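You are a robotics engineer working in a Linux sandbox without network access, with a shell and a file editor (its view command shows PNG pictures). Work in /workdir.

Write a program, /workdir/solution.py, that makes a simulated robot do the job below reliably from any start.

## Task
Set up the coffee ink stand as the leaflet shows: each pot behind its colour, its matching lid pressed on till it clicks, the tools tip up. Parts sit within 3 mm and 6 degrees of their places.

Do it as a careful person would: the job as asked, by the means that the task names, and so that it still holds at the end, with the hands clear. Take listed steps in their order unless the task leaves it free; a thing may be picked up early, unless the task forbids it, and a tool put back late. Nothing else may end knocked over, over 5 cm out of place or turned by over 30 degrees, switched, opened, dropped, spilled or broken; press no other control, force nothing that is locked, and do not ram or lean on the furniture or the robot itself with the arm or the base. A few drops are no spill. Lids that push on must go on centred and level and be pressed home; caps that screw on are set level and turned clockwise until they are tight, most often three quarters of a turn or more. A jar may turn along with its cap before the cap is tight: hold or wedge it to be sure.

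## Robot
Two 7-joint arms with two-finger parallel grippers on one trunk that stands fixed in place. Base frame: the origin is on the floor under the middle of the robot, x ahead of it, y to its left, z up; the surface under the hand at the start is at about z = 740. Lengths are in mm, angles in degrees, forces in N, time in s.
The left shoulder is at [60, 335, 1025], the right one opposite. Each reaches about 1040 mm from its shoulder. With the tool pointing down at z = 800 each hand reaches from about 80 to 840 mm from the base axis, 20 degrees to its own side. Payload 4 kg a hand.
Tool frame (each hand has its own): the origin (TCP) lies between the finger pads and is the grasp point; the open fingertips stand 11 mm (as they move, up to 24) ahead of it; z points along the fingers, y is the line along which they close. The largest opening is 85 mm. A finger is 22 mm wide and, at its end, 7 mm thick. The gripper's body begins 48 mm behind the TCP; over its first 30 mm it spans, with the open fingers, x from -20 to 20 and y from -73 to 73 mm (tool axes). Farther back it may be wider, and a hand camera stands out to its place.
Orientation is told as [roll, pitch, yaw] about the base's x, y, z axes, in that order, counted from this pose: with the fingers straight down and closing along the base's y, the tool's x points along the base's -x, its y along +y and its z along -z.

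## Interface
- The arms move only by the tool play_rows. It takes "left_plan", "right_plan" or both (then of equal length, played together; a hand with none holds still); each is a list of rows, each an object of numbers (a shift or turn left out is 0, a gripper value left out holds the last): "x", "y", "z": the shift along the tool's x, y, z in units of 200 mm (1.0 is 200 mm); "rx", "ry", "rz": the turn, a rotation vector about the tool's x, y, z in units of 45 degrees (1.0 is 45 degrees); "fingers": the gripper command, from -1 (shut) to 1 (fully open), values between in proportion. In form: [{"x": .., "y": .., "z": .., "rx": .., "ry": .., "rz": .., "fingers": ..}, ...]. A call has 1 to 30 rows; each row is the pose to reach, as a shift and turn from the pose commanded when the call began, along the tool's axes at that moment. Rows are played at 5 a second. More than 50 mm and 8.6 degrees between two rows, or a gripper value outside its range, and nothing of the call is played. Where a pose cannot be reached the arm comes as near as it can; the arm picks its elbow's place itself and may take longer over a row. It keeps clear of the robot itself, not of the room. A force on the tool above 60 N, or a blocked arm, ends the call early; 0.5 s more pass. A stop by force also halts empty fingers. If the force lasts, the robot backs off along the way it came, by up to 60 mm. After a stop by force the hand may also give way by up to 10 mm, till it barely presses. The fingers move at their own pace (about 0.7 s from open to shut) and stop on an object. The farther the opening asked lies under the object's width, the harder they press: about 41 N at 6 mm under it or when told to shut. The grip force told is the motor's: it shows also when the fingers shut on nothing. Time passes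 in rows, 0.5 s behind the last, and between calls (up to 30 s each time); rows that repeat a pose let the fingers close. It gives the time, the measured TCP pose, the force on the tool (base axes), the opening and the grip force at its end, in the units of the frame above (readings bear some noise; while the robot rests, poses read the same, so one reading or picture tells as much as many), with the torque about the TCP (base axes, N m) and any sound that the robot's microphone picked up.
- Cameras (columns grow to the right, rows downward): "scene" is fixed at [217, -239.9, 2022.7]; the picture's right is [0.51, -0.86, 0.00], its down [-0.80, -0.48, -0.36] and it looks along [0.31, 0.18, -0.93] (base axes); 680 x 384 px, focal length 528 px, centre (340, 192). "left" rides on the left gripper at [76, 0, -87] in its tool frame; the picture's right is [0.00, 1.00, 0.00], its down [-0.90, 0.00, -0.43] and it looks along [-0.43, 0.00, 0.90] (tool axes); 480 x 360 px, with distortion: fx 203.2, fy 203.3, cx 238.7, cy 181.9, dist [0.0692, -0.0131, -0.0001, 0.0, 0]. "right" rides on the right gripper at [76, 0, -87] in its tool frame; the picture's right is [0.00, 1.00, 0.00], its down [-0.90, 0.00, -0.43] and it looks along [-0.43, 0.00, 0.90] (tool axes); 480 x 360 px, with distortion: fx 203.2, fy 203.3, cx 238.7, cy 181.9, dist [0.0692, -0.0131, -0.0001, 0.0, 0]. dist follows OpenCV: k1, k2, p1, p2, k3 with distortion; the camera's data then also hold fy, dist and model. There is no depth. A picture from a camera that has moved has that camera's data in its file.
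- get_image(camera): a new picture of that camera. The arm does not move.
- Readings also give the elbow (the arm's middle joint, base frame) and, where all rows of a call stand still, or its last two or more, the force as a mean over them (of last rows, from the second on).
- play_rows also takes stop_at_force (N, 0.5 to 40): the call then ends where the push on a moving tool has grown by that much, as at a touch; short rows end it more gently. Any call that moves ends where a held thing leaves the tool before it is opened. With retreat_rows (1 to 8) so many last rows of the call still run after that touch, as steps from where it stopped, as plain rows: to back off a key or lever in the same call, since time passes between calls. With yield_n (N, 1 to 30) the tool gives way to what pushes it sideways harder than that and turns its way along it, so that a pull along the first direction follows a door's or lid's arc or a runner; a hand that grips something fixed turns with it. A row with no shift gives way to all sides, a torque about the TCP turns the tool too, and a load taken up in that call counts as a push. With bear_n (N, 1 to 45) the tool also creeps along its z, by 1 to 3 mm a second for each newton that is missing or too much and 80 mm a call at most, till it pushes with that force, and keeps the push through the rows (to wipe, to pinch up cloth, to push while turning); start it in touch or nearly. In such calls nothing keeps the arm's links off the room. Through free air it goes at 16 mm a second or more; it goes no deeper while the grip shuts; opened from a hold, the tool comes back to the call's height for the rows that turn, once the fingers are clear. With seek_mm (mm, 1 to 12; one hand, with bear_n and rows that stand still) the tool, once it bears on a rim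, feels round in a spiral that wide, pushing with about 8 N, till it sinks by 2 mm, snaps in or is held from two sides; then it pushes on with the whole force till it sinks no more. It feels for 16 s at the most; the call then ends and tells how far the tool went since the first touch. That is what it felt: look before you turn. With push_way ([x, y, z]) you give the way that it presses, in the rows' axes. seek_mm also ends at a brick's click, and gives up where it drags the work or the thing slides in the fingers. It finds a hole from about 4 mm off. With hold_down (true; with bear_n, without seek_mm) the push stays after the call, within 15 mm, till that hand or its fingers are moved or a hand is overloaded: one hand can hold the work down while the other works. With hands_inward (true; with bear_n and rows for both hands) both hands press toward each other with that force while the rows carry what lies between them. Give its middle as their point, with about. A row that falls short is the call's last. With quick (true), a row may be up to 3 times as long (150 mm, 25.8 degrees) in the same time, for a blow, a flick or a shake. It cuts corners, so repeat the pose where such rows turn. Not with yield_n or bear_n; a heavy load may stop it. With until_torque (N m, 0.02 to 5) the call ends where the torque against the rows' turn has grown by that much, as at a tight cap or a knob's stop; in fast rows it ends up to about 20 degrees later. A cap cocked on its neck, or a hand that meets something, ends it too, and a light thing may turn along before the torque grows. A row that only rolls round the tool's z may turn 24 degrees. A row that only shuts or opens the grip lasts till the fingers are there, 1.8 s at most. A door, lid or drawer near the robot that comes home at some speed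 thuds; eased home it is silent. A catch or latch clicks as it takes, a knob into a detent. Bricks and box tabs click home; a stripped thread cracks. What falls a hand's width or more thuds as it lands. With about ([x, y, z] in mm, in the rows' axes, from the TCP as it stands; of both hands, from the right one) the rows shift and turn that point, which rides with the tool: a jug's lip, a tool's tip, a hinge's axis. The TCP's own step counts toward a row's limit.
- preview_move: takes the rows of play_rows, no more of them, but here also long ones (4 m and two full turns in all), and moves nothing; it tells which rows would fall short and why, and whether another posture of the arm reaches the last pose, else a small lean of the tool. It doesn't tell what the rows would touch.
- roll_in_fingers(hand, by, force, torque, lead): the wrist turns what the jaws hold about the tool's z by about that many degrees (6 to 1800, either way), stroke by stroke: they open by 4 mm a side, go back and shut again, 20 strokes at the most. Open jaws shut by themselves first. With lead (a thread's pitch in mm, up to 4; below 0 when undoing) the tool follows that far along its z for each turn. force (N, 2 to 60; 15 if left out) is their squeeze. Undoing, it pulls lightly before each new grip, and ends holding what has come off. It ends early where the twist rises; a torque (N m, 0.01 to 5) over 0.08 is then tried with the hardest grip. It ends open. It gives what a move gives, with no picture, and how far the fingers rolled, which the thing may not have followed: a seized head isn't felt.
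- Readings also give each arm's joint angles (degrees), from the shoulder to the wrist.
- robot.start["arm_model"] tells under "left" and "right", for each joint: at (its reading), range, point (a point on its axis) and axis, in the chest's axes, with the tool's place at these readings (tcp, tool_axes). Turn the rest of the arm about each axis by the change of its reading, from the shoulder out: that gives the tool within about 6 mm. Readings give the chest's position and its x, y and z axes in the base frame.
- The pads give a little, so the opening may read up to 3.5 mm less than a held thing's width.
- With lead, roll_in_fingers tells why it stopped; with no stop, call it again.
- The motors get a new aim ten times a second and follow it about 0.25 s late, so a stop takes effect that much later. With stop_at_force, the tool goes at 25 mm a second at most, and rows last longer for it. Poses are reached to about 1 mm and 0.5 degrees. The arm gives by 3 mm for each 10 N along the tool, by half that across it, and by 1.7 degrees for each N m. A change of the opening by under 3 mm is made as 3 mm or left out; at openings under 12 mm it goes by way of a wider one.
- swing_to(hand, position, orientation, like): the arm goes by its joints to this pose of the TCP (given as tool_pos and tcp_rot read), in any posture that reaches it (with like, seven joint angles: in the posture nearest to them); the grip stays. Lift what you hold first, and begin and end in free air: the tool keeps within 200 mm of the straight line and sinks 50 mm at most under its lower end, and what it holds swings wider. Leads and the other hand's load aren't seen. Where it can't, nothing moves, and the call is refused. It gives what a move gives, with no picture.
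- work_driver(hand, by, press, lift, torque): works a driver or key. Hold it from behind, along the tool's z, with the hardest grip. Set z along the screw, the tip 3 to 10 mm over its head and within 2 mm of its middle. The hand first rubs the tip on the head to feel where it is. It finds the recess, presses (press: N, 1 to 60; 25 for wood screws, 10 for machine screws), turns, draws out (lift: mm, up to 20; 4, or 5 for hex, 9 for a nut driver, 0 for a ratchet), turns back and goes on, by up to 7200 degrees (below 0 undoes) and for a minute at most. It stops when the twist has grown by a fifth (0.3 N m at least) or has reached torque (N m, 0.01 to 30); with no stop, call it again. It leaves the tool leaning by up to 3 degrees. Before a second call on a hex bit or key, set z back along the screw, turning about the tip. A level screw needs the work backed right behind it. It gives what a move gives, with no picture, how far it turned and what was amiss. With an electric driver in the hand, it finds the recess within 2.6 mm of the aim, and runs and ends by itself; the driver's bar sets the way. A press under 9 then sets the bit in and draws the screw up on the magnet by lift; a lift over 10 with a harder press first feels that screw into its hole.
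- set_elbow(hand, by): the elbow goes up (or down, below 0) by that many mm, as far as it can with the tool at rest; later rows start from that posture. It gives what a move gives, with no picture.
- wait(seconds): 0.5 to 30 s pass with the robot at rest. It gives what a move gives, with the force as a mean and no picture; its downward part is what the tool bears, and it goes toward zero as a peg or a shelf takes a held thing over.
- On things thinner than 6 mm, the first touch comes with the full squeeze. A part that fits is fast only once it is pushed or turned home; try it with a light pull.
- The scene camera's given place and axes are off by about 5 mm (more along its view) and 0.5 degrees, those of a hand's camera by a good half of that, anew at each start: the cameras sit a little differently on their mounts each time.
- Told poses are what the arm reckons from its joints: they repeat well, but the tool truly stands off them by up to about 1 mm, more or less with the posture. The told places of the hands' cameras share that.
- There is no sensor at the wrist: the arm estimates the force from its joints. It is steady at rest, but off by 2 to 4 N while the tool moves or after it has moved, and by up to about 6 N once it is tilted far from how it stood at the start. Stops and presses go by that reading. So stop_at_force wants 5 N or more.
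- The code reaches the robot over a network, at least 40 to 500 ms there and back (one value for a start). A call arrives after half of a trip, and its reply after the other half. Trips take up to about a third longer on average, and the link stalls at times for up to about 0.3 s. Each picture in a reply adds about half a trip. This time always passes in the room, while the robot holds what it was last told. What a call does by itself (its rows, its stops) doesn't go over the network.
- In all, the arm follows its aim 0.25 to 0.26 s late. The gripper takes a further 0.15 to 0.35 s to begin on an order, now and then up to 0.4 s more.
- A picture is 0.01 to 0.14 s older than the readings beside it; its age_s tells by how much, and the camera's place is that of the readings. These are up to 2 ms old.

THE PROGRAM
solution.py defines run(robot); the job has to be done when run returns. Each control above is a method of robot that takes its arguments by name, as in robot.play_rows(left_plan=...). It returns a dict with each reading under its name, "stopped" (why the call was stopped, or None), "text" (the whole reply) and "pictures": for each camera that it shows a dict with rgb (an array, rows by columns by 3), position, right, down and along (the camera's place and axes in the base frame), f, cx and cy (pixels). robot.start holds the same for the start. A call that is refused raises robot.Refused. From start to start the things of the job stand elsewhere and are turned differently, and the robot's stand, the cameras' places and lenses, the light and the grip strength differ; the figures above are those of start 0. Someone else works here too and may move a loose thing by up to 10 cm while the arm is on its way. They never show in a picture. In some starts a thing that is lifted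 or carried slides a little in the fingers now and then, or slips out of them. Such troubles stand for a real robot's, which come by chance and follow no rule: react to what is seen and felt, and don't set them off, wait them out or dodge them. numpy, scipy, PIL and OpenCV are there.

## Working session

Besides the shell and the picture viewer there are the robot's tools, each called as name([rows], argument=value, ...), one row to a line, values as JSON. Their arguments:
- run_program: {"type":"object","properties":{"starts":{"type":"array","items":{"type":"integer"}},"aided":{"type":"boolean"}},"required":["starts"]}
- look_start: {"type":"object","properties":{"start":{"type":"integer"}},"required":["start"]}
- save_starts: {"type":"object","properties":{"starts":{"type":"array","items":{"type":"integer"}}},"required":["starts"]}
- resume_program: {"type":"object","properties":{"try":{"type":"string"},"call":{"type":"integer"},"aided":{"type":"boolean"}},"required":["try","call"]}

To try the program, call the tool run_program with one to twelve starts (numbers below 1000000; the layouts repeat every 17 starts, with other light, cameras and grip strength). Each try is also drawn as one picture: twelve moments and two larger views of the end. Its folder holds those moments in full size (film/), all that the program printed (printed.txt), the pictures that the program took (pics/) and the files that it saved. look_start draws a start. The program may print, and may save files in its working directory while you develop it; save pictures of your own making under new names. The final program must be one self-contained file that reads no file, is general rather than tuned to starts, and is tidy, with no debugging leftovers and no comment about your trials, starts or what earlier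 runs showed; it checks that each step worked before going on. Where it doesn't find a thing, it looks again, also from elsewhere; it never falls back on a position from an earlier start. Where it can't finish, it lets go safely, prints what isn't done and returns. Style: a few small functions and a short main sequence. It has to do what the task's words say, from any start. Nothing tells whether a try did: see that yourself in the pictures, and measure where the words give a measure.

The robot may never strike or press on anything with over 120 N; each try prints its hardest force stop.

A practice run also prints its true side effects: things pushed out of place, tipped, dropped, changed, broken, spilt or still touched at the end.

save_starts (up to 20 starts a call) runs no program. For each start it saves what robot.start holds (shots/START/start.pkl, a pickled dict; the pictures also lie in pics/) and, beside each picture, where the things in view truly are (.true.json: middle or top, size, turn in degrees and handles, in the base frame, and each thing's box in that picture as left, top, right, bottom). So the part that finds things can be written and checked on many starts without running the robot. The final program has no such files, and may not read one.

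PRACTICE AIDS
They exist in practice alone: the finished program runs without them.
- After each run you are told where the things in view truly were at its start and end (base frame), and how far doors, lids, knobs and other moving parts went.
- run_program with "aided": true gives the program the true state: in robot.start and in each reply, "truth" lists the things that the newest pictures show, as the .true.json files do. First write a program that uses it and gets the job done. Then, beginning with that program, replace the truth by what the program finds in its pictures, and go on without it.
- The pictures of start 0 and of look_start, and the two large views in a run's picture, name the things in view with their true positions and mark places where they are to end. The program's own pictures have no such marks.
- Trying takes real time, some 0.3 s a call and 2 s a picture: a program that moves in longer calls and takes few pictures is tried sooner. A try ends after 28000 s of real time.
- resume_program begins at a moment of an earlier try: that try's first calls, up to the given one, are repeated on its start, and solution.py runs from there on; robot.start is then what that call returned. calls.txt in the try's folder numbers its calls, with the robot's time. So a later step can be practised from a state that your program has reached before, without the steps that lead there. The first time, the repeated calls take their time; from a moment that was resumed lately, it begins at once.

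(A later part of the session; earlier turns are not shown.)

View /workdir/v/a.png

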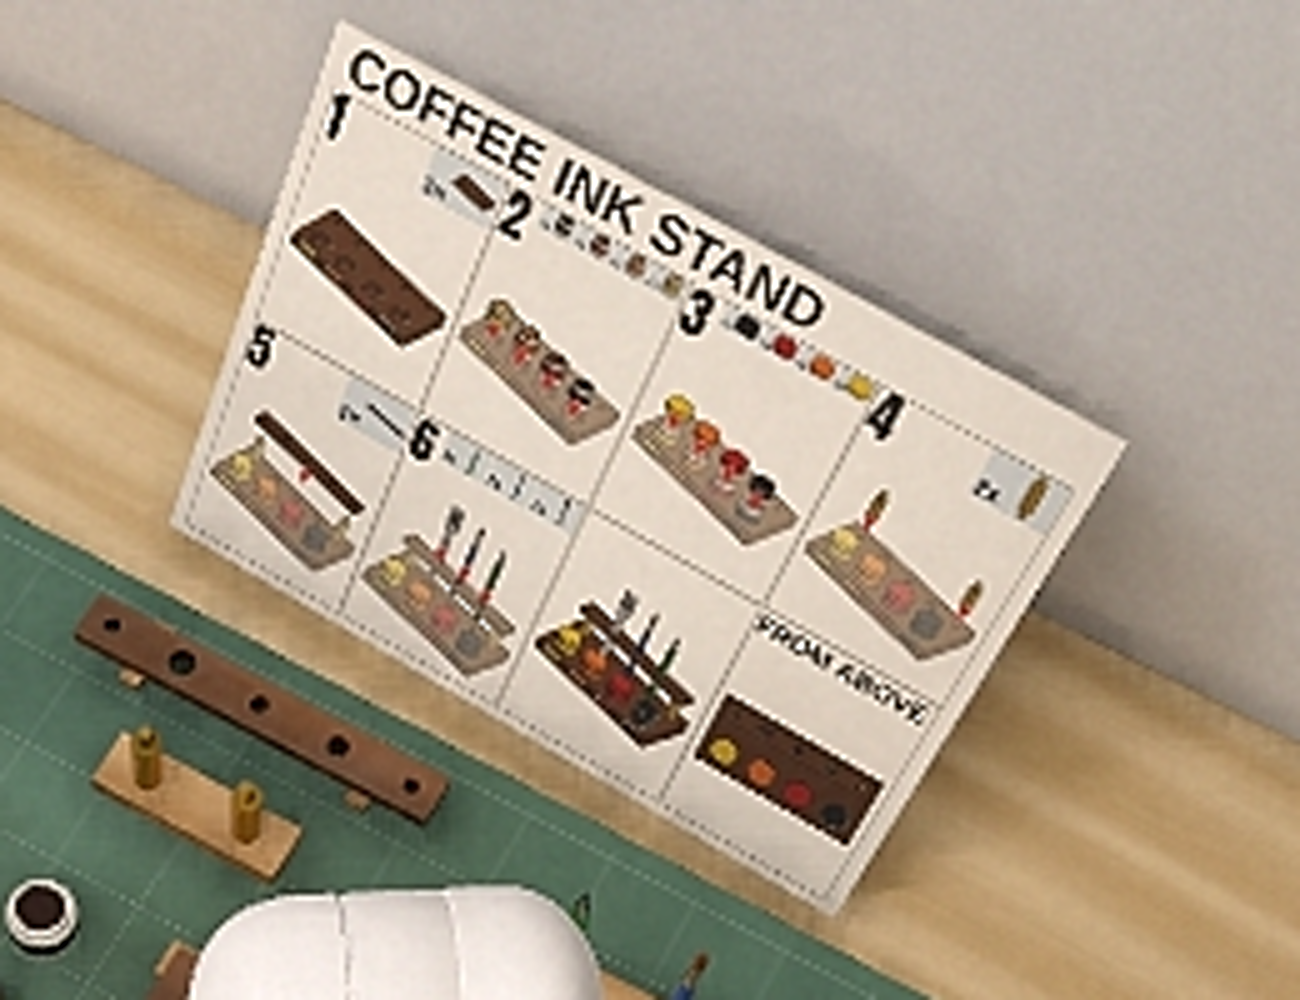

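View /workdir/v/sc0.png

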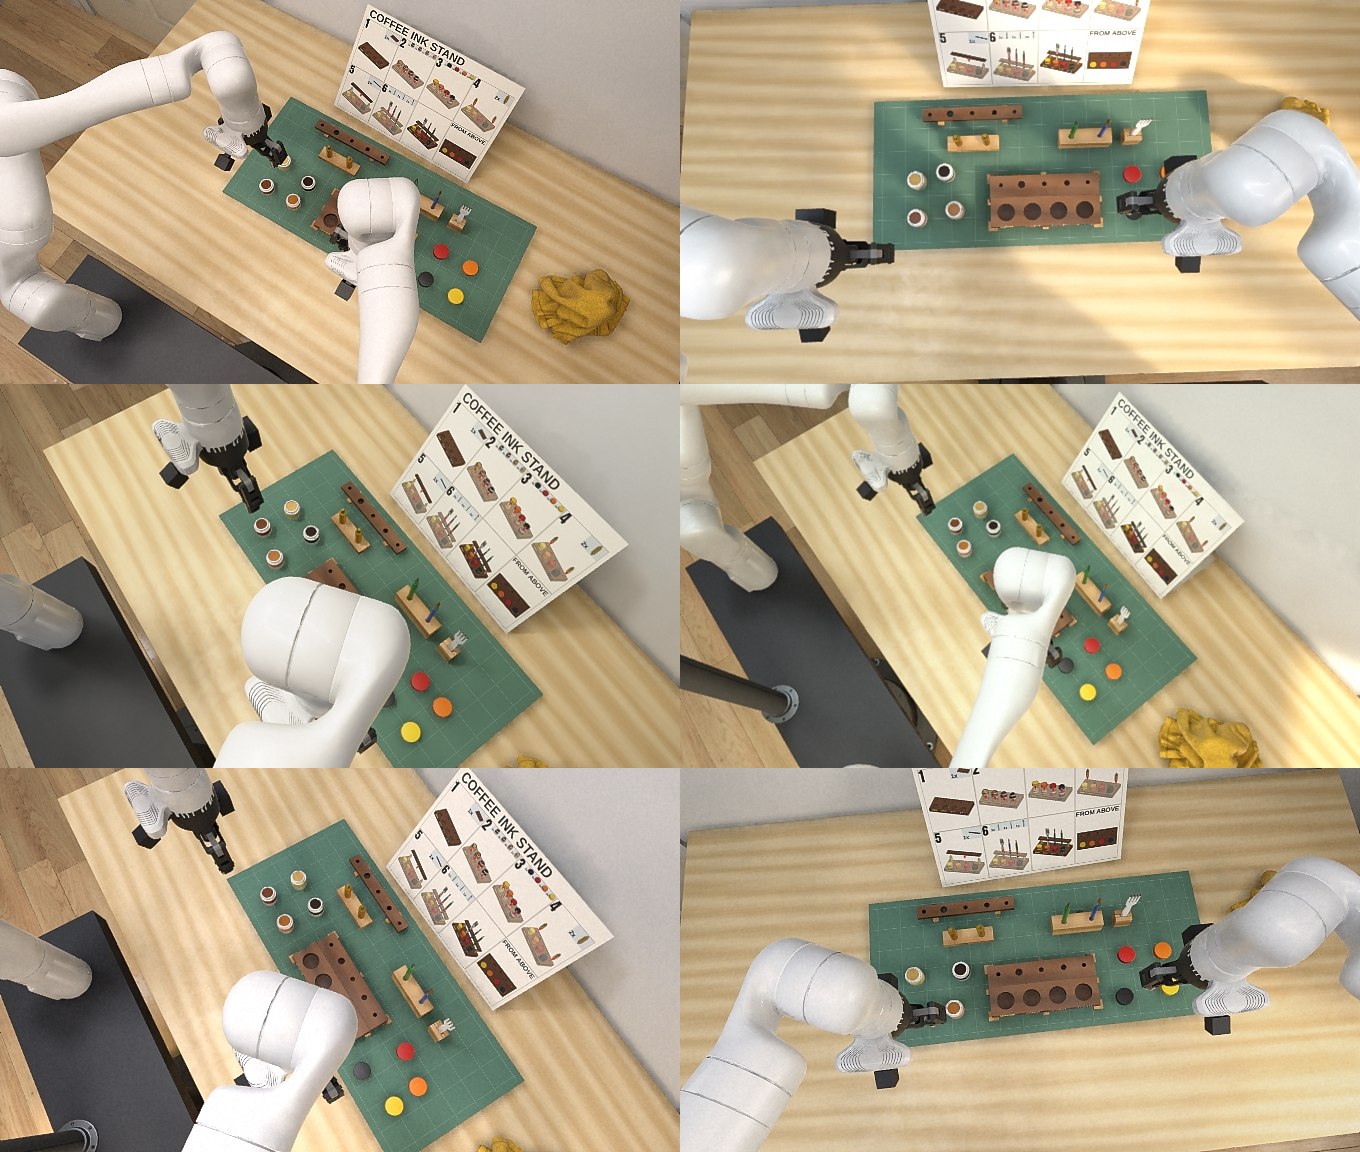

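View /workdir/v/sc1.png

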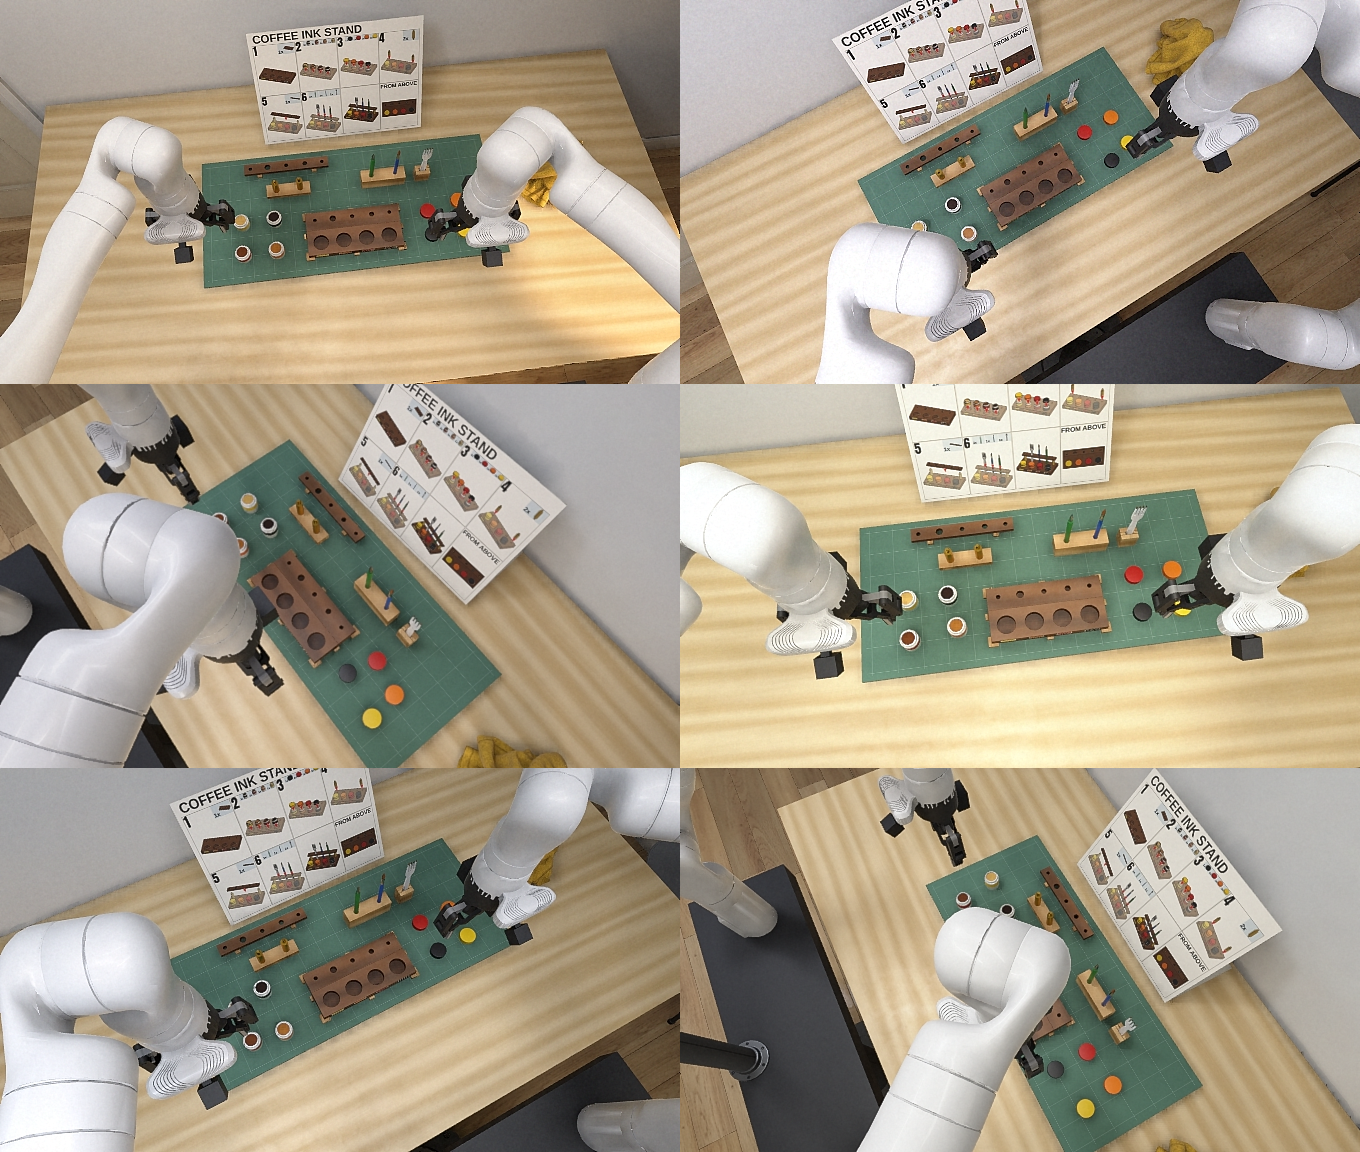

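View /workdir/v/sc2.png

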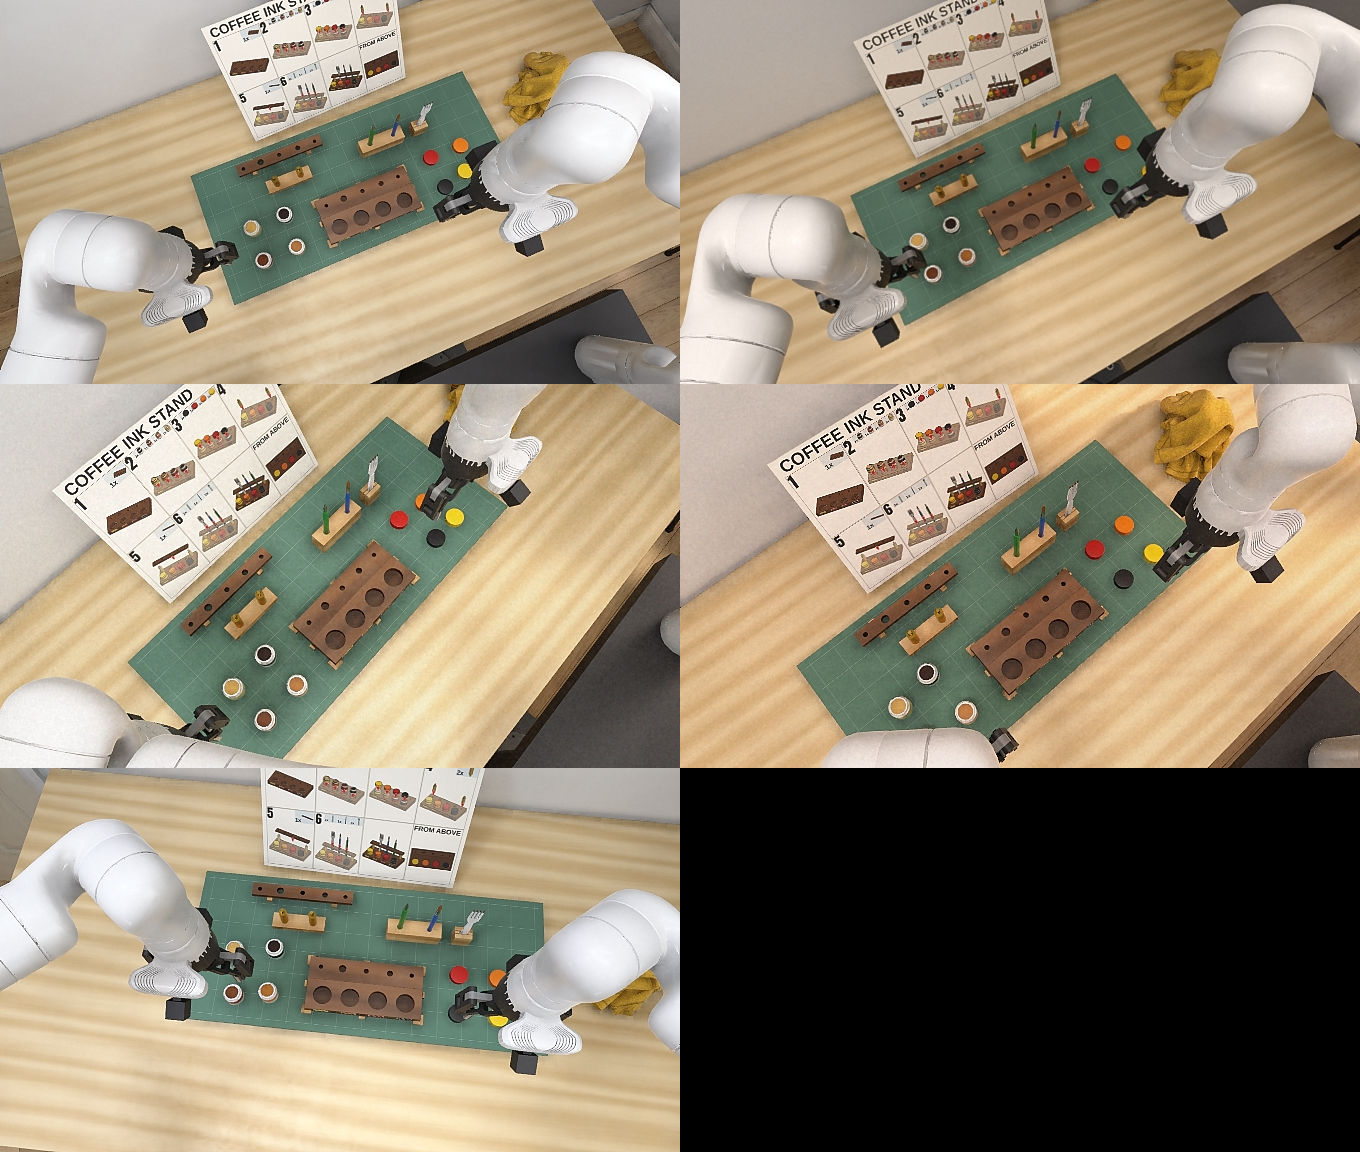

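look_start(start=1)

```text
t: 0.0
left_tool_pos: [459.4, 289.9, 1090.1]
left_tcp_rot: [0.0, 0.0, 0.2]
left_force: [0.0, 0.0, 0.0]
left_ft_torque: [0.0, 0.0, 0.0]
left_grip_width: 85.2
left_finger_force: 0.0
left_joint angles: [-31.7, 19.0, -52.5, 83.2, 15.0, 85.1, 159.3]
left_elbow: [168.1, 406.1, 1424.1]
right_tool_pos: [518.6, -161.9, 1029.0]
right_tcp_rot: [0.0, 0.0, 0.0]
right_force: [0.0, 0.0, 0.0]
right_ft_torque: [0.0, 0.0, 0.0]
right_grip_width: 85.2
right_finger_force: 0.1
right_joint angles: [-3.9, 31.1, -41.2, 75.5, 20.2, 80.7, 143.6]
right_elbow: [272.9, -351.1, 1386.9]
chest position: [-0.0, -0.0, 1024.8]
chest axes: [[1.0, 0.0004, 0.0], [-0.0004, 1.0, 0.0], [0.0, 0.0, 1.0]]
pictures: runs/002_start1/pics/000_scene.png, runs/002_start1/pics/000_right.png, runs/002_start1/pics/000_left.png
```

```bash
cd /workdir; python3 -c "
import pickle, numpy as np
np.set_printoptions(precision=3,suppress=True,linewidth=200)
for s in range(17):
    d=pickle.load(open(f'shots/{s}/start.pkl','rb'))
    print(s,d['left_tool_pos'],d['left_tcp_rot'],d['right_tool_pos'],d['right_tcp_rot'],d['chest position'],d['chest axes'][0])
    print('   ',d['left_joint angles'],d['right_joint angles'])
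    for c in ['left','right']:
        p=d['pictures'][c]; print('    ',c,p['position']-d[c+'_tool_pos'],p['along'],p['right'],p['f'],p['cx'],p['cy'],p.get('dist'),p['rgb'].shape)
    p=d['pictures']['scene']; print('    scene',p['position'],p['along'],p['f'],p['rgb'].shape,p.get('dist'))
"
```

```text
0 [523.0, 147.5, 1026.9] [0.0, 0.0, 0.0] [426.3, -171.6, 1079.2] [0.0, 0.0, 0.0] [-0.1, -0.0, 1024.7] [1.0, 0.0004, 0.0]
    [-0.9, 32.0, -39.4, 73.9, 19.9, 80.9, 142.8] [-7.0, 16.1, -40.4, 85.6, 10.4, 82.1, 146.3]
     left [-76.5  -0.5  86.7] [ 0.43  -0.    -0.903] [0.001 1.    0.   ] 203.2 238.7 181.9 [ 0.069 -0.013 -0.     0.     0.   ] (360, 480, 3)
     right [-75.7  -1.2  86.5] [ 0.431  0.001 -0.903] [-0.     1.     0.001] 203.2 238.7 181.9 [ 0.069 -0.013 -0.     0.     0.   ] (360, 480, 3)
    scene [ 217.  -239.9 2022.7] [ 0.307  0.183 -0.934] 527.5 (384, 680, 3) None
1 [459.4, 289.9, 1090.1] [0.0, 0.0, 0.2] [518.6, -161.9, 1029.0] [0.0, 0.0, 0.0] [-0.0, -0.0, 1024.8] [1.0, 0.0004, 0.0]
    [-31.7, 19.0, -52.5, 83.2, 15.0, 85.1, 159.3] [-3.9, 31.1, -41.2, 75.5, 20.2, 80.7, 143.6]
     left [-76.4  -0.5  86.7] [ 0.43   0.002 -0.903] [-0.003  1.     0.   ] 203.2 238.7 181.9 [ 0.069 -0.013 -0.     0.     0.   ] (360, 480, 3)
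     right [-75.3  -0.9  86.6] [ 0.43   0.002 -0.903] [-0.001  1.     0.001] 203.2 238.7 181.9 [ 0.069 -0.013 -0.     0.     0.   ] (360, 480, 3)
    scene [ 448.5   51.1 1720.5] [ 0.136 -0.005 -0.991] 453.7 (384, 680, 3) None
2 [500.9, 210.9, 1038.9] [0.0, 0.0, 0.1] [429.7, -163.4, 1078.1] [0.0, 0.0, 0.0] [-0.0, 0.0, 1024.8] [1.0, 0.0, 0.0]
    [-5.7, 24.1, -31.7, 81.0, 12.7, 78.4, 153.6] [-8.2, 18.0, -44.7, 84.5, 12.6, 82.6, 143.3]
     left [-76.3  -0.1  86.5] [ 0.43  -0.    -0.903] [-0.001  1.    -0.001] 203.2 238.7 181.9 [ 0.069 -0.013 -0.     0.     0.   ] (360, 480, 3)
     right [-76.9   0.9  86.8] [ 0.43  -0.001 -0.903] [ 0.     1.    -0.001] 203.2 238.7 181.9 [ 0.069 -0.013 -0.     0.     0.   ] (360, 480, 3)
    scene [ 391.1 -232.  1676.3] [ 0.214  0.299 -0.93 ] 444.5 (384, 680, 3) None
3 [450.8, 89.7, 1060.4] [0.0, 0.0, 0.0] [456.8, -295.5, 1059.1] [0.1, 0.0, -0.3] [-0.1, 0.0, 1024.8] [1.0, 0.0004, 0.0]
    [16.8, 22.4, -22.3, 77.7, 8.4, 81.6, 141.2] [-44.5, 34.9, -84.8, 88.3, 34.7, 88.4, 139.5]
     left [-76.    0.3  86.4] [ 0.429  0.001 -0.903] [-0.002  1.     0.   ] 203.2 238.7 181.9 [ 0.069 -0.013 -0.     0.     0.   ] (360, 480, 3)
     right [-75.3   1.7  86.7] [ 0.429  0.001 -0.903] [0.004 1.    0.003] 203.2 238.7 181.9 [ 0.069 -0.013 -0.     0.     0.   ] (360, 480, 3)
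    scene [ 293.5 -480.6 2002. ] [ 0.223  0.296 -0.929] 527.5 (384, 680, 3) None
4 [473.4, 267.2, 1039.6] [0.0, -0.1, 0.1] [443.8, -120.2, 1045.2] [0.0, 0.0, 0.0] [0.1, -0.0, 1024.8] [1.0, 0.0004, 0.0]
    [-32.5, 27.6, -63.5, 87.8, 24.9, 80.0, 147.3] [4.8, 21.7, -34.7, 83.8, 12.4, 78.3, 139.9]
     left [-76.4  -0.4  86.6] [ 0.432  0.    -0.902] [-0.  1.  0.] 203.2 238.7 181.9 [ 0.069 -0.013 -0.     0.     0.   ] (360, 480, 3)
     right [-75.6  -0.8  87. ] [ 0.431 -0.    -0.902] [ 0.  1. -0.] 203.2 238.7 181.9 [ 0.069 -0.013 -0.     0.     0.   ] (360, 480, 3)
    scene [ 452.7 -178.8 1702.3] [ 0.146  0.241 -0.959] 440.4 (384, 680, 3) None
5 [485.6, 243.2, 993.2] [0.0, 0.0, -0.1] [504.9, -200.6, 1000.1] [0.1, 0.0, 0.1] [0.1, 0.0, 1024.8] [1.0, 0.0004, 0.0]
    [-13.3, 24.0, -35.8, 91.2, 14.7, 69.5, 154.8] [-14.7, 31.6, -50.4, 84.5, 24.6, 75.4, 142.4]
     left [-76.1   0.1  86.8] [ 0.431 -0.001 -0.902] [ 0.  1. -0.] 203.2 238.7 181.9 [ 0.069 -0.013 -0.     0.     0.   ] (360, 480, 3)
     right [-75.2   0.7  86.9] [ 0.431  0.001 -0.902] [-0.002  1.     0.001] 203.2 238.7 181.9 [ 0.069 -0.013 -0.     0.     0.   ] (360, 480, 3)
    scene [ 383.5   66.9 1700.6] [ 0.243 -0.028 -0.97 ] 446.9 (384, 680, 3) None
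6 [498.8, 303.9, 1059.1] [-0.1, -0.1, 0.1] [424.4, -176.7, 1093.6] [0.0, -0.1, 0.0] [-0.0, -0.1, 1024.7] [1.0, 0.0, 0.0]
    [-34.3, 29.4, -61.9, 80.9, 25.7, 84.7, 153.2] [-16.5, 18.4, -54.6, 83.7, 15.0, 85.5, 142.2]
     left [-76.3  -0.3  86.6] [ 0.43  -0.001 -0.903] [-0.002  1.    -0.002] 203.2 238.7 181.9 [ 0.069 -0.013 -0.     0.     0.   ] (360, 480, 3)
     right [-76.9  -1.8  86.6] [ 0.43  -0.001 -0.903] [-0.     1.    -0.001] 203.2 238.7 181.9 [ 0.069 -0.013 -0.     0.     0.   ] (360, 480, 3)
    scene [ 133.1   80.  1983.2] [ 0.399 -0.046 -0.916] 527.5 (384, 680, 3) None
7 [443.6, 122.0, 1057.9] [0.0, 0.0, 0.1] [463.9, -283.9, 1076.1] [0.0, -0.1, 0.0] [0.2, -0.2, 1024.7] [1.0, 0.0004, 0.0]
    [3.9, 21.4, -36.0, 82.1, 12.6, 80.5, 139.9] [-40.3, 30.2, -76.8, 84.4, 29.4, 88.3, 144.5]
     left [-77.2  -0.4  86.1] [ 0.43   0.    -0.903] [-0.002  1.    -0.001] 203.2 238.7 181.9 [ 0.069 -0.013 -0.     0.     0.   ] (360, 480, 3)
     right [-75.6  -1.   86.4] [ 0.431 -0.001 -0.902] [ 0.     1.    -0.001] 203.2 238.7 181.9 [ 0.069 -0.013 -0.     0.     0.   ] (360, 480, 3)
    scene [ 391.8   34.  1709.3] [ 0.188 -0.108 -0.976] 392.3 (384, 680, 3) None
8 [503.7, 204.0, 992.6] [0.0, 0.0, 0.1] [435.4, -149.0, 1098.6] [-0.1, -0.1, 0.2] [-0.0, -0.0, 1024.9] [1.0, 0.0004, 0.0]
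    [-15.5, 32.1, -51.2, 85.7, 25.4, 74.4, 141.7] [0.2, 17.5, -35.9, 79.4, 10.3, 86.4, 144.7]
     left [-76.2  -0.7  86.7] [ 0.43   0.    -0.903] [0.    1.    0.001] 203.2 238.7 181.9 [ 0.069 -0.013 -0.     0.     0.   ] (360, 480, 3)
     right [-75.4  -1.2  87. ] [ 0.431  0.    -0.902] [-0.003  1.    -0.001] 203.2 238.7 181.9 [ 0.069 -0.013 -0.     0.     0.   ] (360, 480, 3)
    scene [ 461.6 -309.9 1675.5] [ 0.218  0.273 -0.937] 445.9 (384, 680, 3) None
9 [508.5, 192.7, 1021.7] [-0.1, -0.1, 0.0] [464.0, -283.8, 1035.7] [0.0, -0.1, 0.0] [0.1, 0.0, 1024.9] [1.0, 0.0004, 0.0]
    [-9.5, 29.0, -43.0, 80.8, 19.7, 77.7, 146.0] [-41.6, 37.6, -84.1, 90.2, 37.5, 86.1, 136.1]
     left [-77.    0.   86.5] [ 0.431 -0.    -0.902] [0.001 1.    0.   ] 203.2 238.7 181.9 [ 0.069 -0.013 -0.     0.     0.   ] (360, 480, 3)
     right [-77.3  -0.9  86.8] [ 0.431  0.001 -0.902] [0.002 1.    0.002] 203.2 238.7 181.9 [ 0.069 -0.013 -0.     0.     0.   ] (360, 480, 3)
    scene [ 303.4  -14.1 1675.2] [ 0.345 -0.045 -0.937] 475.8 (384, 680, 3) None
10 [484.8, 245.3, 1066.4] [0.0, 0.0, 0.0] [499.3, -214.8, 998.7] [0.0, 0.0, 0.1] [0.0, 0.0, 1025.0] [1.0, 0.0004, 0.0]
    [-3.8, 18.5, -21.1, 81.8, 6.6, 81.0, 162.6] [-21.2, 33.9, -59.7, 86.4, 29.7, 76.7, 138.9]
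     left [-76.6  -0.2  86.5] [ 0.43  -0.    -0.903] [-0.001  1.    -0.001] 203.2 238.7 181.9 [ 0.069 -0.013 -0.     0.     0.   ] (360, 480, 3)
     right [-76.7  -1.7  86.8] [ 0.431  0.001 -0.902] [-0.002  1.    -0.   ] 203.2 238.7 181.9 [ 0.069 -0.013 -0.     0.     0.   ] (360, 480, 3)
    scene [ 310.3  141.8 1665.6] [ 0.317 -0.165 -0.934] 426.9 (384, 680, 3) None
11 [531.5, 112.5, 1018.1] [0.0, 0.0, 0.0] [468.4, -276.6, 1068.4] [0.0, -0.2, 0.0] [0.1, -0.0, 1024.8] [1.0, 0.0004, 0.0]
    [7.0, 33.8, -32.5, 70.3, 17.6, 80.7, 142.2] [-39.3, 33.6, -80.4, 84.6, 33.1, 89.0, 140.2]
     left [-76.    0.1  86.7] [ 0.43   0.001 -0.903] [-0.001  1.     0.001] 203.2 238.7 181.9 [ 0.069 -0.013 -0.     0.     0.   ] (360, 480, 3)
     right [-74.9   0.8  86.8] [ 0.433  0.002 -0.901] [-0.001  1.     0.002] 203.2 238.7 181.9 [ 0.069 -0.013 -0.     0.     0.   ] (360, 480, 3)
    scene [ 426.3 -385.5 1696. ] [ 0.166  0.306 -0.937] 414.5 (384, 680, 3) None
12 [527.0, 340.1, 1012.0] [0.1, 0.0, -0.1] [448.0, -104.1, 1098.3] [0.0, 0.0, 0.0] [-0.0, 0.1, 1024.9] [1.0, 0.0, 0.0]
    [-39.2, 40.8, -71.9, 81.9, 38.7, 84.7, 148.3] [13.8, 20.6, -24.9, 73.5, 8.6, 87.7, 142.4]
     left [-76.7  -0.3  86.7] [ 0.43   0.003 -0.903] [0.    1.    0.004] 203.2 238.7 181.9 [ 0.069 -0.013 -0.     0.     0.   ] (360, 480, 3)
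     right [-77.6   0.1  86.9] [ 0.43   0.002 -0.903] [-0.001  1.     0.002] 203.2 238.7 181.9 [ 0.069 -0.013 -0.     0.     0.   ] (360, 480, 3)
    scene [ 400.1  134.2 1714.4] [ 0.226 -0.091 -0.97 ] 414.1 (384, 680, 3) None
13 [497.8, 218.7, 1018.3] [0.0, -0.1, 0.0] [416.8, -194.3, 1082.8] [0.0, 0.0, 0.0] [-0.1, -0.1, 1024.8] [1.0, 0.0, 0.0]
    [-12.9, 26.4, -41.6, 84.7, 17.8, 75.6, 149.8] [-25.3, 19.2, -63.3, 87.6, 17.2, 83.8, 141.3]
     left [-76.1   0.2  86.8] [ 0.431  0.    -0.902] [0. 1. 0.] 203.2 238.7 181.9 [ 0.069 -0.013 -0.     0.     0.   ] (360, 480, 3)
     right [-76.3   1.1  86.5] [ 0.429  0.001 -0.903] [0.001 1.    0.001] 203.2 238.7 181.9 [ 0.069 -0.013 -0.     0.     0.   ] (360, 480, 3)
    scene [ 327.3   82.6 1677.9] [ 0.304 -0.162 -0.939] 416.9 (384, 680, 3) None
14 [530.3, 408.9, 1047.7] [0.0, 0.0, -0.2] [528.7, -123.3, 991.5] [0.0, 0.0, 0.0] [-0.1, 0.1, 1024.7] [1.0, 0.0, 0.0]
    [22.3, 29.1, 53.6, 77.8, -23.1, 84.5, -149.9] [4.3, 34.3, -34.5, 75.2, 19.2, 76.2, 141.4]
     left [-76.1   0.5  86.9] [ 0.431 -0.003 -0.902] [ 0.004  1.    -0.001] 203.2 238.7 181.9 [ 0.069 -0.013 -0.     0.     0.   ] (360, 480, 3)
     right [-76.9   1.4  86.9] [ 0.43  -0.002 -0.903] [ 0.001  1.    -0.002] 203.2 238.7 181.9 [ 0.069 -0.013 -0.     0.     0.   ] (360, 480, 3)
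    scene [ 397.   289.9 1700.3] [ 0.232 -0.254 -0.939] 512.9 (384, 680, 3) None
15 [438.0, 141.8, 1052.1] [0.0, 0.0, 0.2] [467.0, -279.0, 1018.7] [0.0, -0.1, -0.1] [0.2, 0.0, 1024.9] [1.0, 0.0004, 0.0]
    [-0.2, 19.9, -37.4, 85.6, 12.1, 78.7, 141.8] [-40.5, 40.4, -85.2, 91.9, 40.5, 85.3, 132.8]
     left [-76.2   0.1  86.6] [ 0.429  0.002 -0.903] [-0.004  1.     0.   ] 203.2 238.7 181.9 [ 0.069 -0.013 -0.     0.     0.   ] (360, 480, 3)
     right [-76.8   1.2  86.7] [ 0.431  0.    -0.902] [0.001 1.    0.001] 203.2 238.7 181.9 [ 0.069 -0.013 -0.     0.     0.   ] (360, 480, 3)
    scene [ 404.3   84.7 1690.2] [ 0.263 -0.23  -0.937] 527.5 (384, 680, 3) None
16 [506.9, 195.8, 991.3] [0.0, 0.0, 0.0] [485.9, -244.7, 992.0] [0.1, -0.1, -0.1] [-0.1, 0.1, 1024.8] [1.0, 0.0, 0.0]
    [-14.8, 33.2, -52.3, 84.8, 26.7, 75.0, 140.2] [-28.2, 33.4, -63.9, 91.0, 30.8, 75.0, 139.9]
     left [-76.3  -0.2  86.8] [ 0.431 -0.    -0.902] [-0.001  1.    -0.001] 203.2 238.7 181.9 [ 0.069 -0.013 -0.     0.     0.   ] (360, 480, 3)
     right [-75.8  -0.4  86.6] [ 0.433  0.    -0.901] [0.001 1.    0.001] 203.2 238.7 181.9 [ 0.069 -0.013 -0.     0.     0.   ] (360, 480, 3)
    scene [ 320.   -17.5 1691.2] [ 0.3    0.034 -0.953] 476.8 (384, 680, 3) None
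```

View /workdir/runs/002_start1/pics/000_scene.png

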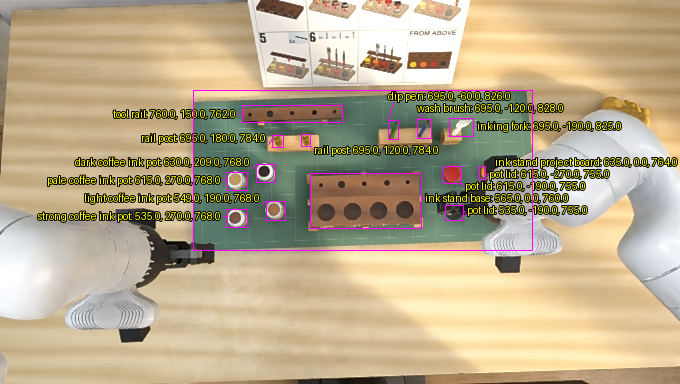

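```bash
cd /workdir; python3 -c "
import cv2, numpy as np
ims=[cv2.imread(f'/workdir/shots/{s}/pics/000_{c}.png') for s in range(6) for c in ['left','right']]
cv2.imwrite(f'/workdir/v/b.png',np.vstack([np.hstack(ims[i*4:i*4+4]) for i in range(3)]))
"
```

```text
(no output)
```

View /workdir/v/b.png

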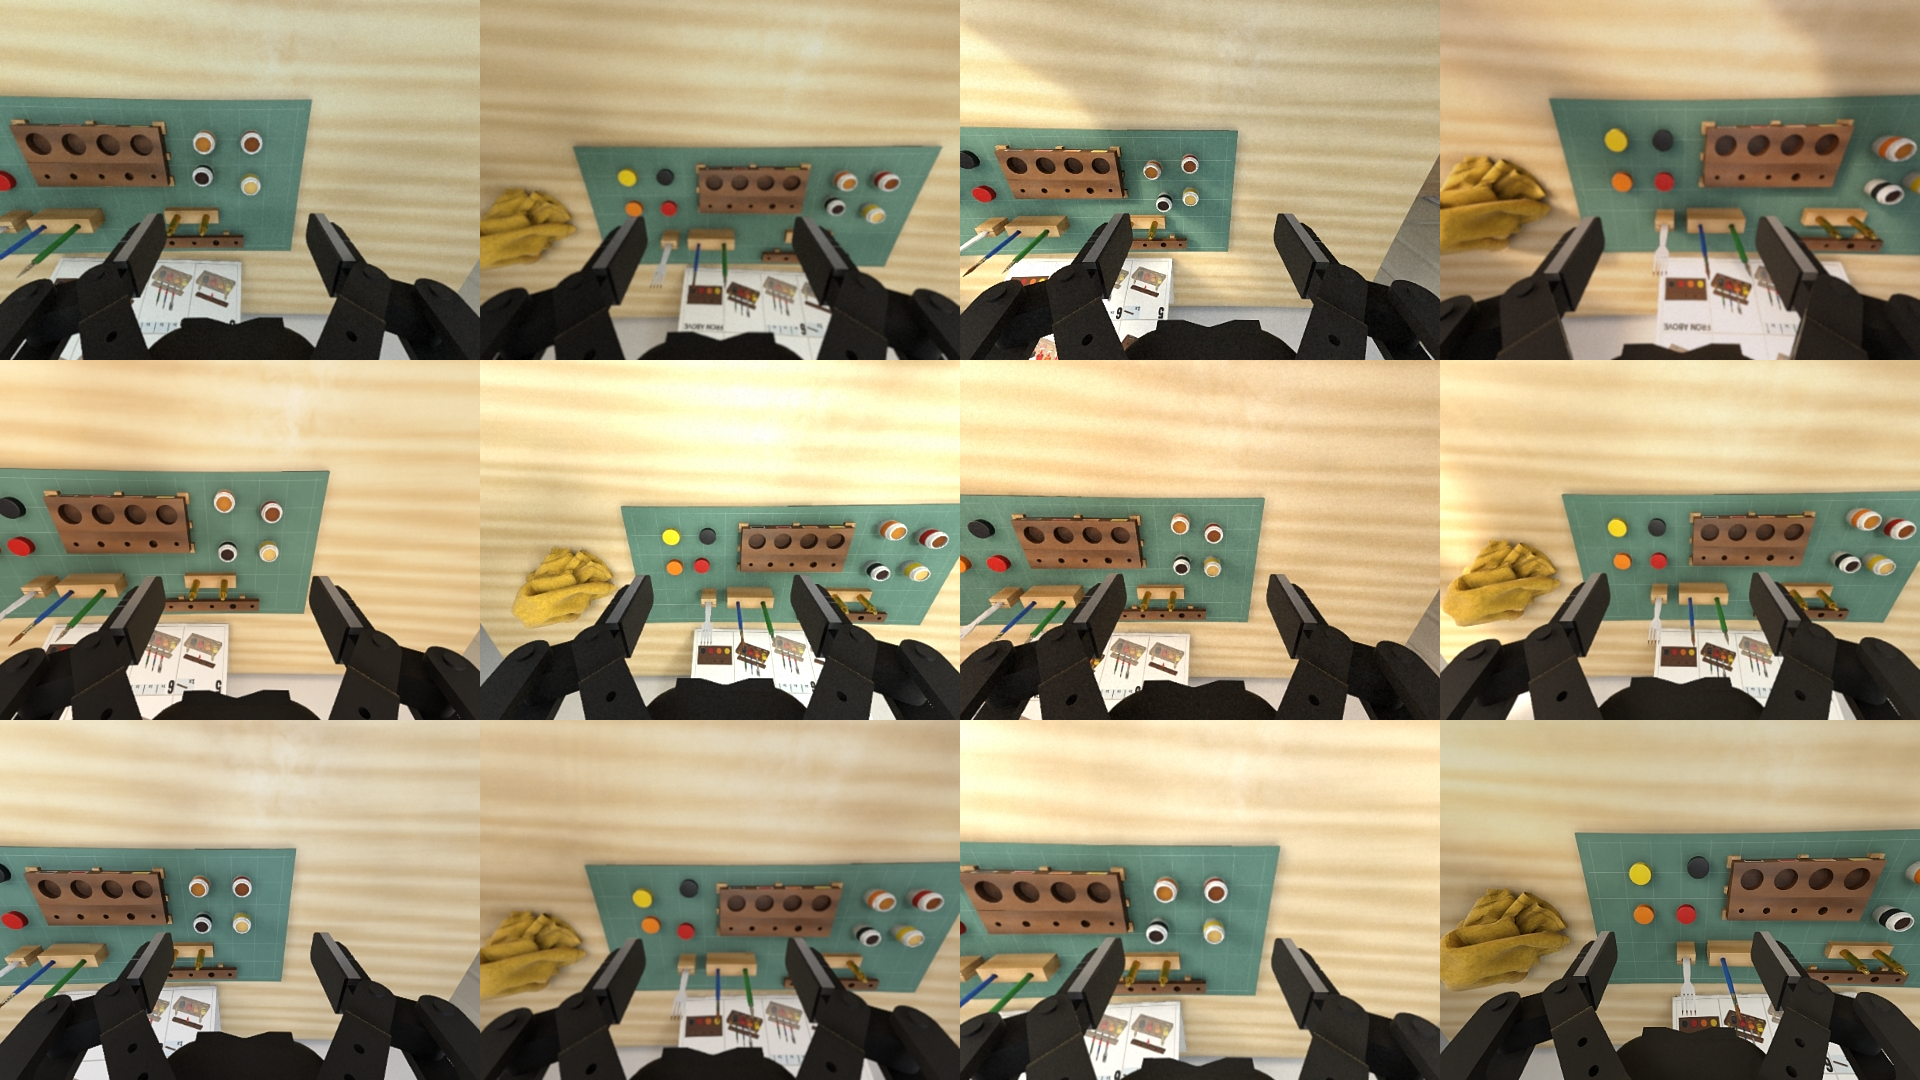

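```bash
mkdir -p /workdir/dev; cd /workdir; cat > dev/lib0.py <<'EOF'
import numpy as np, cv2, pickle
from scipy.spatial.transform import Rotation as Rot
DOWN = np.diag([-1.0, 1.0, -1.0])
def ori(roll=0, pitch=0, yaw=0):
    return Rot.from_euler('xyz', [roll, pitch, yaw], degrees=True).as_matrix() @ DOWN
class Arm:
    def __init__(s, robot, side):
        s.robot, s.side = robot, side
        s.read(robot.start); s.n=0
    def read(s, r):
        s.r = r
        s.p = np.array(r[s.side+'_tool_pos']); s.R = ori(*r[s.side+'_tcp_rot'])
        s.F = np.array(r[s.side+'_force']); s.w = r[s.side+'_grip_width']
    def rows(s, p, R, fingers=None, step=40, n=1):
        d = s.R.T @ (np.array(p, float) - s.p); rv = Rot.from_matrix(s.R.T @ R).as_rotvec(degrees=True)
        n = max(n, int(np.ceil(max(np.linalg.norm(d)/step, np.linalg.norm(rv)/8))))
        out=[]
        for k in range(1, n+1):
            a = k/n
            row = dict(zip(['x','y','z','rx','ry','rz'], map(float, [*(a*d/200), *(a*rv/45)])))
            if fingers is not None: row['fingers'] = fingers/42.5-1
            out.append(row)
        return out
    def play(s, rows, **kw):
        r = s.robot.play_rows(**{s.side+'_plan': rows}, **kw); s.read(r); return r
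    def go(s, p, R=None, fingers=None, step=40, n=1, **kw):
        R = s.R if R is None else R
        while True:
            rows = s.rows(p, R, fingers, step, n)
            r = s.play(rows[:30], **kw)
            if len(rows) <= 30 or r['stopped']: break
        print(s.side, 'go', np.round(p,1), '->', s.p, r[s.side+'_tcp_rot'], 'F', s.F, 'w', s.w, r['stopped'], 't', r['t'], r[s.side+'_joint angles'], r.get('sound',''))
        return r
    def snap(s, name):
        r = s.robot.get_image(camera=s.side); s.read(r)
        pic = r['pictures'][s.side]
        pickle.dump(dict(pic=pic, p=s.p, R=s.R, w=s.w, truth=r.get('truth')), open(name+'.pkl', 'wb'))
        cv2.imwrite(name+'.png', pic['rgb'][..., ::-1])
        return pic
    def view(s, target, dist, R, **kw):
        cam = np.array([76,0,-87.]); along = np.array([-0.43,0,0.903])
        p = np.array(target) - R @ (cam + dist*along)
        return s.go(p, R, **kw)
EOF
cat dev/lib0.py > solution.py; cat >> solution.py <<'EOF'
def run(robot):
    L, R = Arm(robot,'left'), Arm(robot,'right')
    r=R.go([450,-300,1030], ori())
    print(r['text']); print(r.keys(), r['pictures'].keys())
    L.go([560,0,900], ori()); L.snap('base1')
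    print(L.r['text']); print(L.r.keys())
    L.go([540,0,830], ori()); L.snap('base2')
    L.go([590,50,815], ori()); L.snap('base3')
    L.go([590,-50,815], ori()); L.snap('base4')
    L.go([480,0,800], ori(0,-20,0)); L.snap('base5')
    L.go([480,50,790], ori(0,-20,0)); L.snap('base6')
    L.go([480,230,810], ori(0,-20,0)); L.snap('pots1')
    L.go([570,230,850], ori(0,0,0)); L.snap('pots2')
    L.go([670,150,850], ori(0,-20,0)); L.snap('posts1')
    L.go([740,150,860], ori(0,0,0)); L.snap('rail1')
    L.go([720,100,950], ori(0,-40,0)); L.snap('leaf1')
    L.go([450,300,1030], ori())
    R.go([570,-230,820], ori()); R.snap('lids1')
    R.go([500,-230,790], ori(0,-25,0)); R.snap('lids2')
    R.go([600,-120,900], ori(0,-40,0)); R.snap('tools1')
    R.go([650,-90,860], ori(0,-40,0)); R.snap('tools2')
    R.go([650,-190,860], ori(0,-40,0)); R.snap('tools3')
    R.go([620,-190,960], ori(0,0,0))
    R.go([740,-190,950], ori(0,0,0)); R.snap('tools4')
    R.go([740,-90,950], ori(0,0,0)); R.snap('tools5')
    R.go([740,-90,960], ori(0,-40,0)); R.snap('leaf2')
EOF
```

```text
(no output)
```

run_program(starts=[1], aided=true)

```text
start 1: the program crashed; ended at 4 s after 3 calls; force stops 0; side effects: none; picture: runs/003_start1/film.png
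truly, at the start (base frame, mm): pale coffee ink pot middle [615.0, 270.0, 768.0], turned -90.0 degrees; light coffee ink pot middle [549.0, 190.0, 768.0], turned 165.0 degrees; strong coffee ink pot middle [535.0, 270.0, 768.0], turned -90.0 degrees; dark coffee ink pot middle [630.0, 209.0, 768.0], turned -56.0 degrees; rail post middle [695.0, 180.0, 784.0], turned -90.0 degrees; rail post middle [695.0, 120.0, 784.0], turned -90.0 degrees; tool rail middle [760.0, 150.0, 762.0], turned -90.0 degrees; inking fork middle [695.0, -190.0, 825.0], turned -90.0 degrees; wash brush middle [695.0, -120.0, 828.0], turned -90.0 degrees; dip pen middle [695.0, -60.0, 826.0], turned -90.0 degrees; pot lid middle [535.0, -270.0, 755.0], turned -90.0 degrees; pot lid middle [615.0, -270.0, 755.0], turned -90.0 degrees; pot lid middle [615.0, -190.0, 755.0], turned -90.0 degrees; pot lid middle [535.0, -190.0, 755.0], turned -90.0 degrees; ink stand base middle [565.0, 0.0, 760.0], turned -90.0 degrees; ink stand project board middle [635.0, 0.0, 764.0], turned -90.0 degrees
truly, at the end (base frame, mm): pale coffee ink pot middle [615.0, 270.0, 768.0], turned -90.0 degrees; light coffee ink pot middle [549.0, 190.0, 768.0], turned 165.0 degrees; strong coffee ink pot middle [535.0, 270.0, 768.0], turned -90.0 degrees; dark coffee ink pot middle [630.0, 209.0, 768.0], turned -56.0 degrees; rail post middle [695.0, 180.0, 784.0], turned -90.0 degrees; rail post middle [695.0, 120.0, 784.0], turned -90.0 degrees; tool rail middle [760.0, 150.0, 762.0], turned -90.0 degrees; inking fork middle [695.0, -190.0, 825.0], turned -90.0 degrees; wash brush middle [695.0, -120.0, 828.0], turned -90.0 degrees; dip pen middle [695.0, -60.0, 826.0], turned -90.0 degrees; pot lid middle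 [535.0, -270.0, 755.0], turned -90.0 degrees; pot lid middle [615.0, -270.0, 755.0], turned -90.0 degrees; pot lid middle [615.0, -190.0, 755.0], turned -90.0 degrees; pot lid middle [535.0, -190.0, 755.0], turned -90.0 degrees; ink stand base middle [565.0, 0.0, 760.0], turned -90.0 degrees; ink stand project board middle [635.0, 0.0, 764.0], turned -90.0 degrees
right go [ 450 -300 1030] -> [ 449.9 -300.1 1030.4] [0.2, -0.2, 0.0] F [-1.6 -0.1  1.3] w 85.2 None t 1.4 [-29.3, 17.4, -44.0, 94.2, 12.4, 73.3, 163.1] 
t: 1.4
left_tool_pos: [459.4, 289.9, 1090.2]
left_tcp_rot: [-0.1, 0.0, 0.2]
left_force: [0.1, -0.2, 0.0]
left_ft_torque: [-0.1, -0.04, 0.01]
left_grip_width: 85.2
left_finger_force: 0.0
left_joint angles: [-31.7, 19.0, -52.5, 83.2, 14.9, 85.1, 159.3]
left_elbow: [168.1, 406.1, 1424.1]
right_tool_pos: [449.9, -300.1, 1030.4]
right_tcp_rot: [0.2, -0.2, 0.0]
right_force: [-1.6, -0.1, 1.3]
right_ft_torque: [0.03, -0.04, -0.07]
right_grip_width: 85.2
right_finger_force: 0.0
right_joint angles: [-29.3, 17.4, -44.0, 94.2, 12.4, 73.3, 163.1]
right_elbow: [161.9, -396.0, 1427.8]
right joints allow a turn about the tool's z of: [360.0, -60.0]
chest position: [-0.1, -0.0, 1024.8]
chest axes: [[1.0, 0.0, 0.0001], [0.0, 1.0, 0.0], [-0.0001, 0.0, 1.0]]
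dict_keys(['stopped', 'text', 't', 'left_tool_pos', 'left_tcp_rot', 'left_force', 'left_ft_torque', 'left_grip_width', 'left_finger_force', 'left_joint angles', 'left_elbow', 'right_tool_pos', 'right_tcp_rot', 'right_force', 'right_ft_torque', 'right_grip_width', 'right_finger_force', 'right_joint angles', 'right_elbow', "right joints allow a turn about the tool's z of", 'chest position', 'chest axes', 'truth', 'pictures']) dict_keys([])
left go [560   0 900] -> [ 5.597e+02 -8.000e-01  8.996e+02] [0.1, 0.1, 0.2] F [ 0.5  0.8 -0.9] w 85.2 None t 3.9 [16.2, 52.3, -40.3, 62.4, 31.9, 75.6, 127.3] 
Traceback (most recent call last):
  File "solution.py", line 48, in run
    L.go([560,0,900], ori()); L.snap('base1')
                              ~~~~~~^^^^^^^^^
  File "solution.py", line 35, in snap
    r = s.robot.get_image(camera=s.side); s.read(r)
                                          ~~~~~~^^^
  File "solution.py", line 12, in read
    s.p = np.array(r[s.side+'_tool_pos']); s.R = ori(*r[s.side+'_tcp_rot'])
                   ~^^^^^^^^^^^^^^^^^^^^
KeyError: 'left_tool_pos'
```

```bash
cd /workdir; sed -i "s/r = s.robot.get_image(camera=s.side); s.read(r)/r = s.robot.get_image(camera=s.side); s.ri=r/" dev/lib0.py solution.py; sed -i "s/print(L.r\['text'\]); print(L.r.keys())/print(L.ri['text']); print(L.ri.keys()); print(L.ri['truth'])/; s/print(r\['text'\]); print(r.keys(), r\['pictures'\].keys())/np.set_printoptions(suppress=True)/" solution.py
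```

```text
(no output)
```

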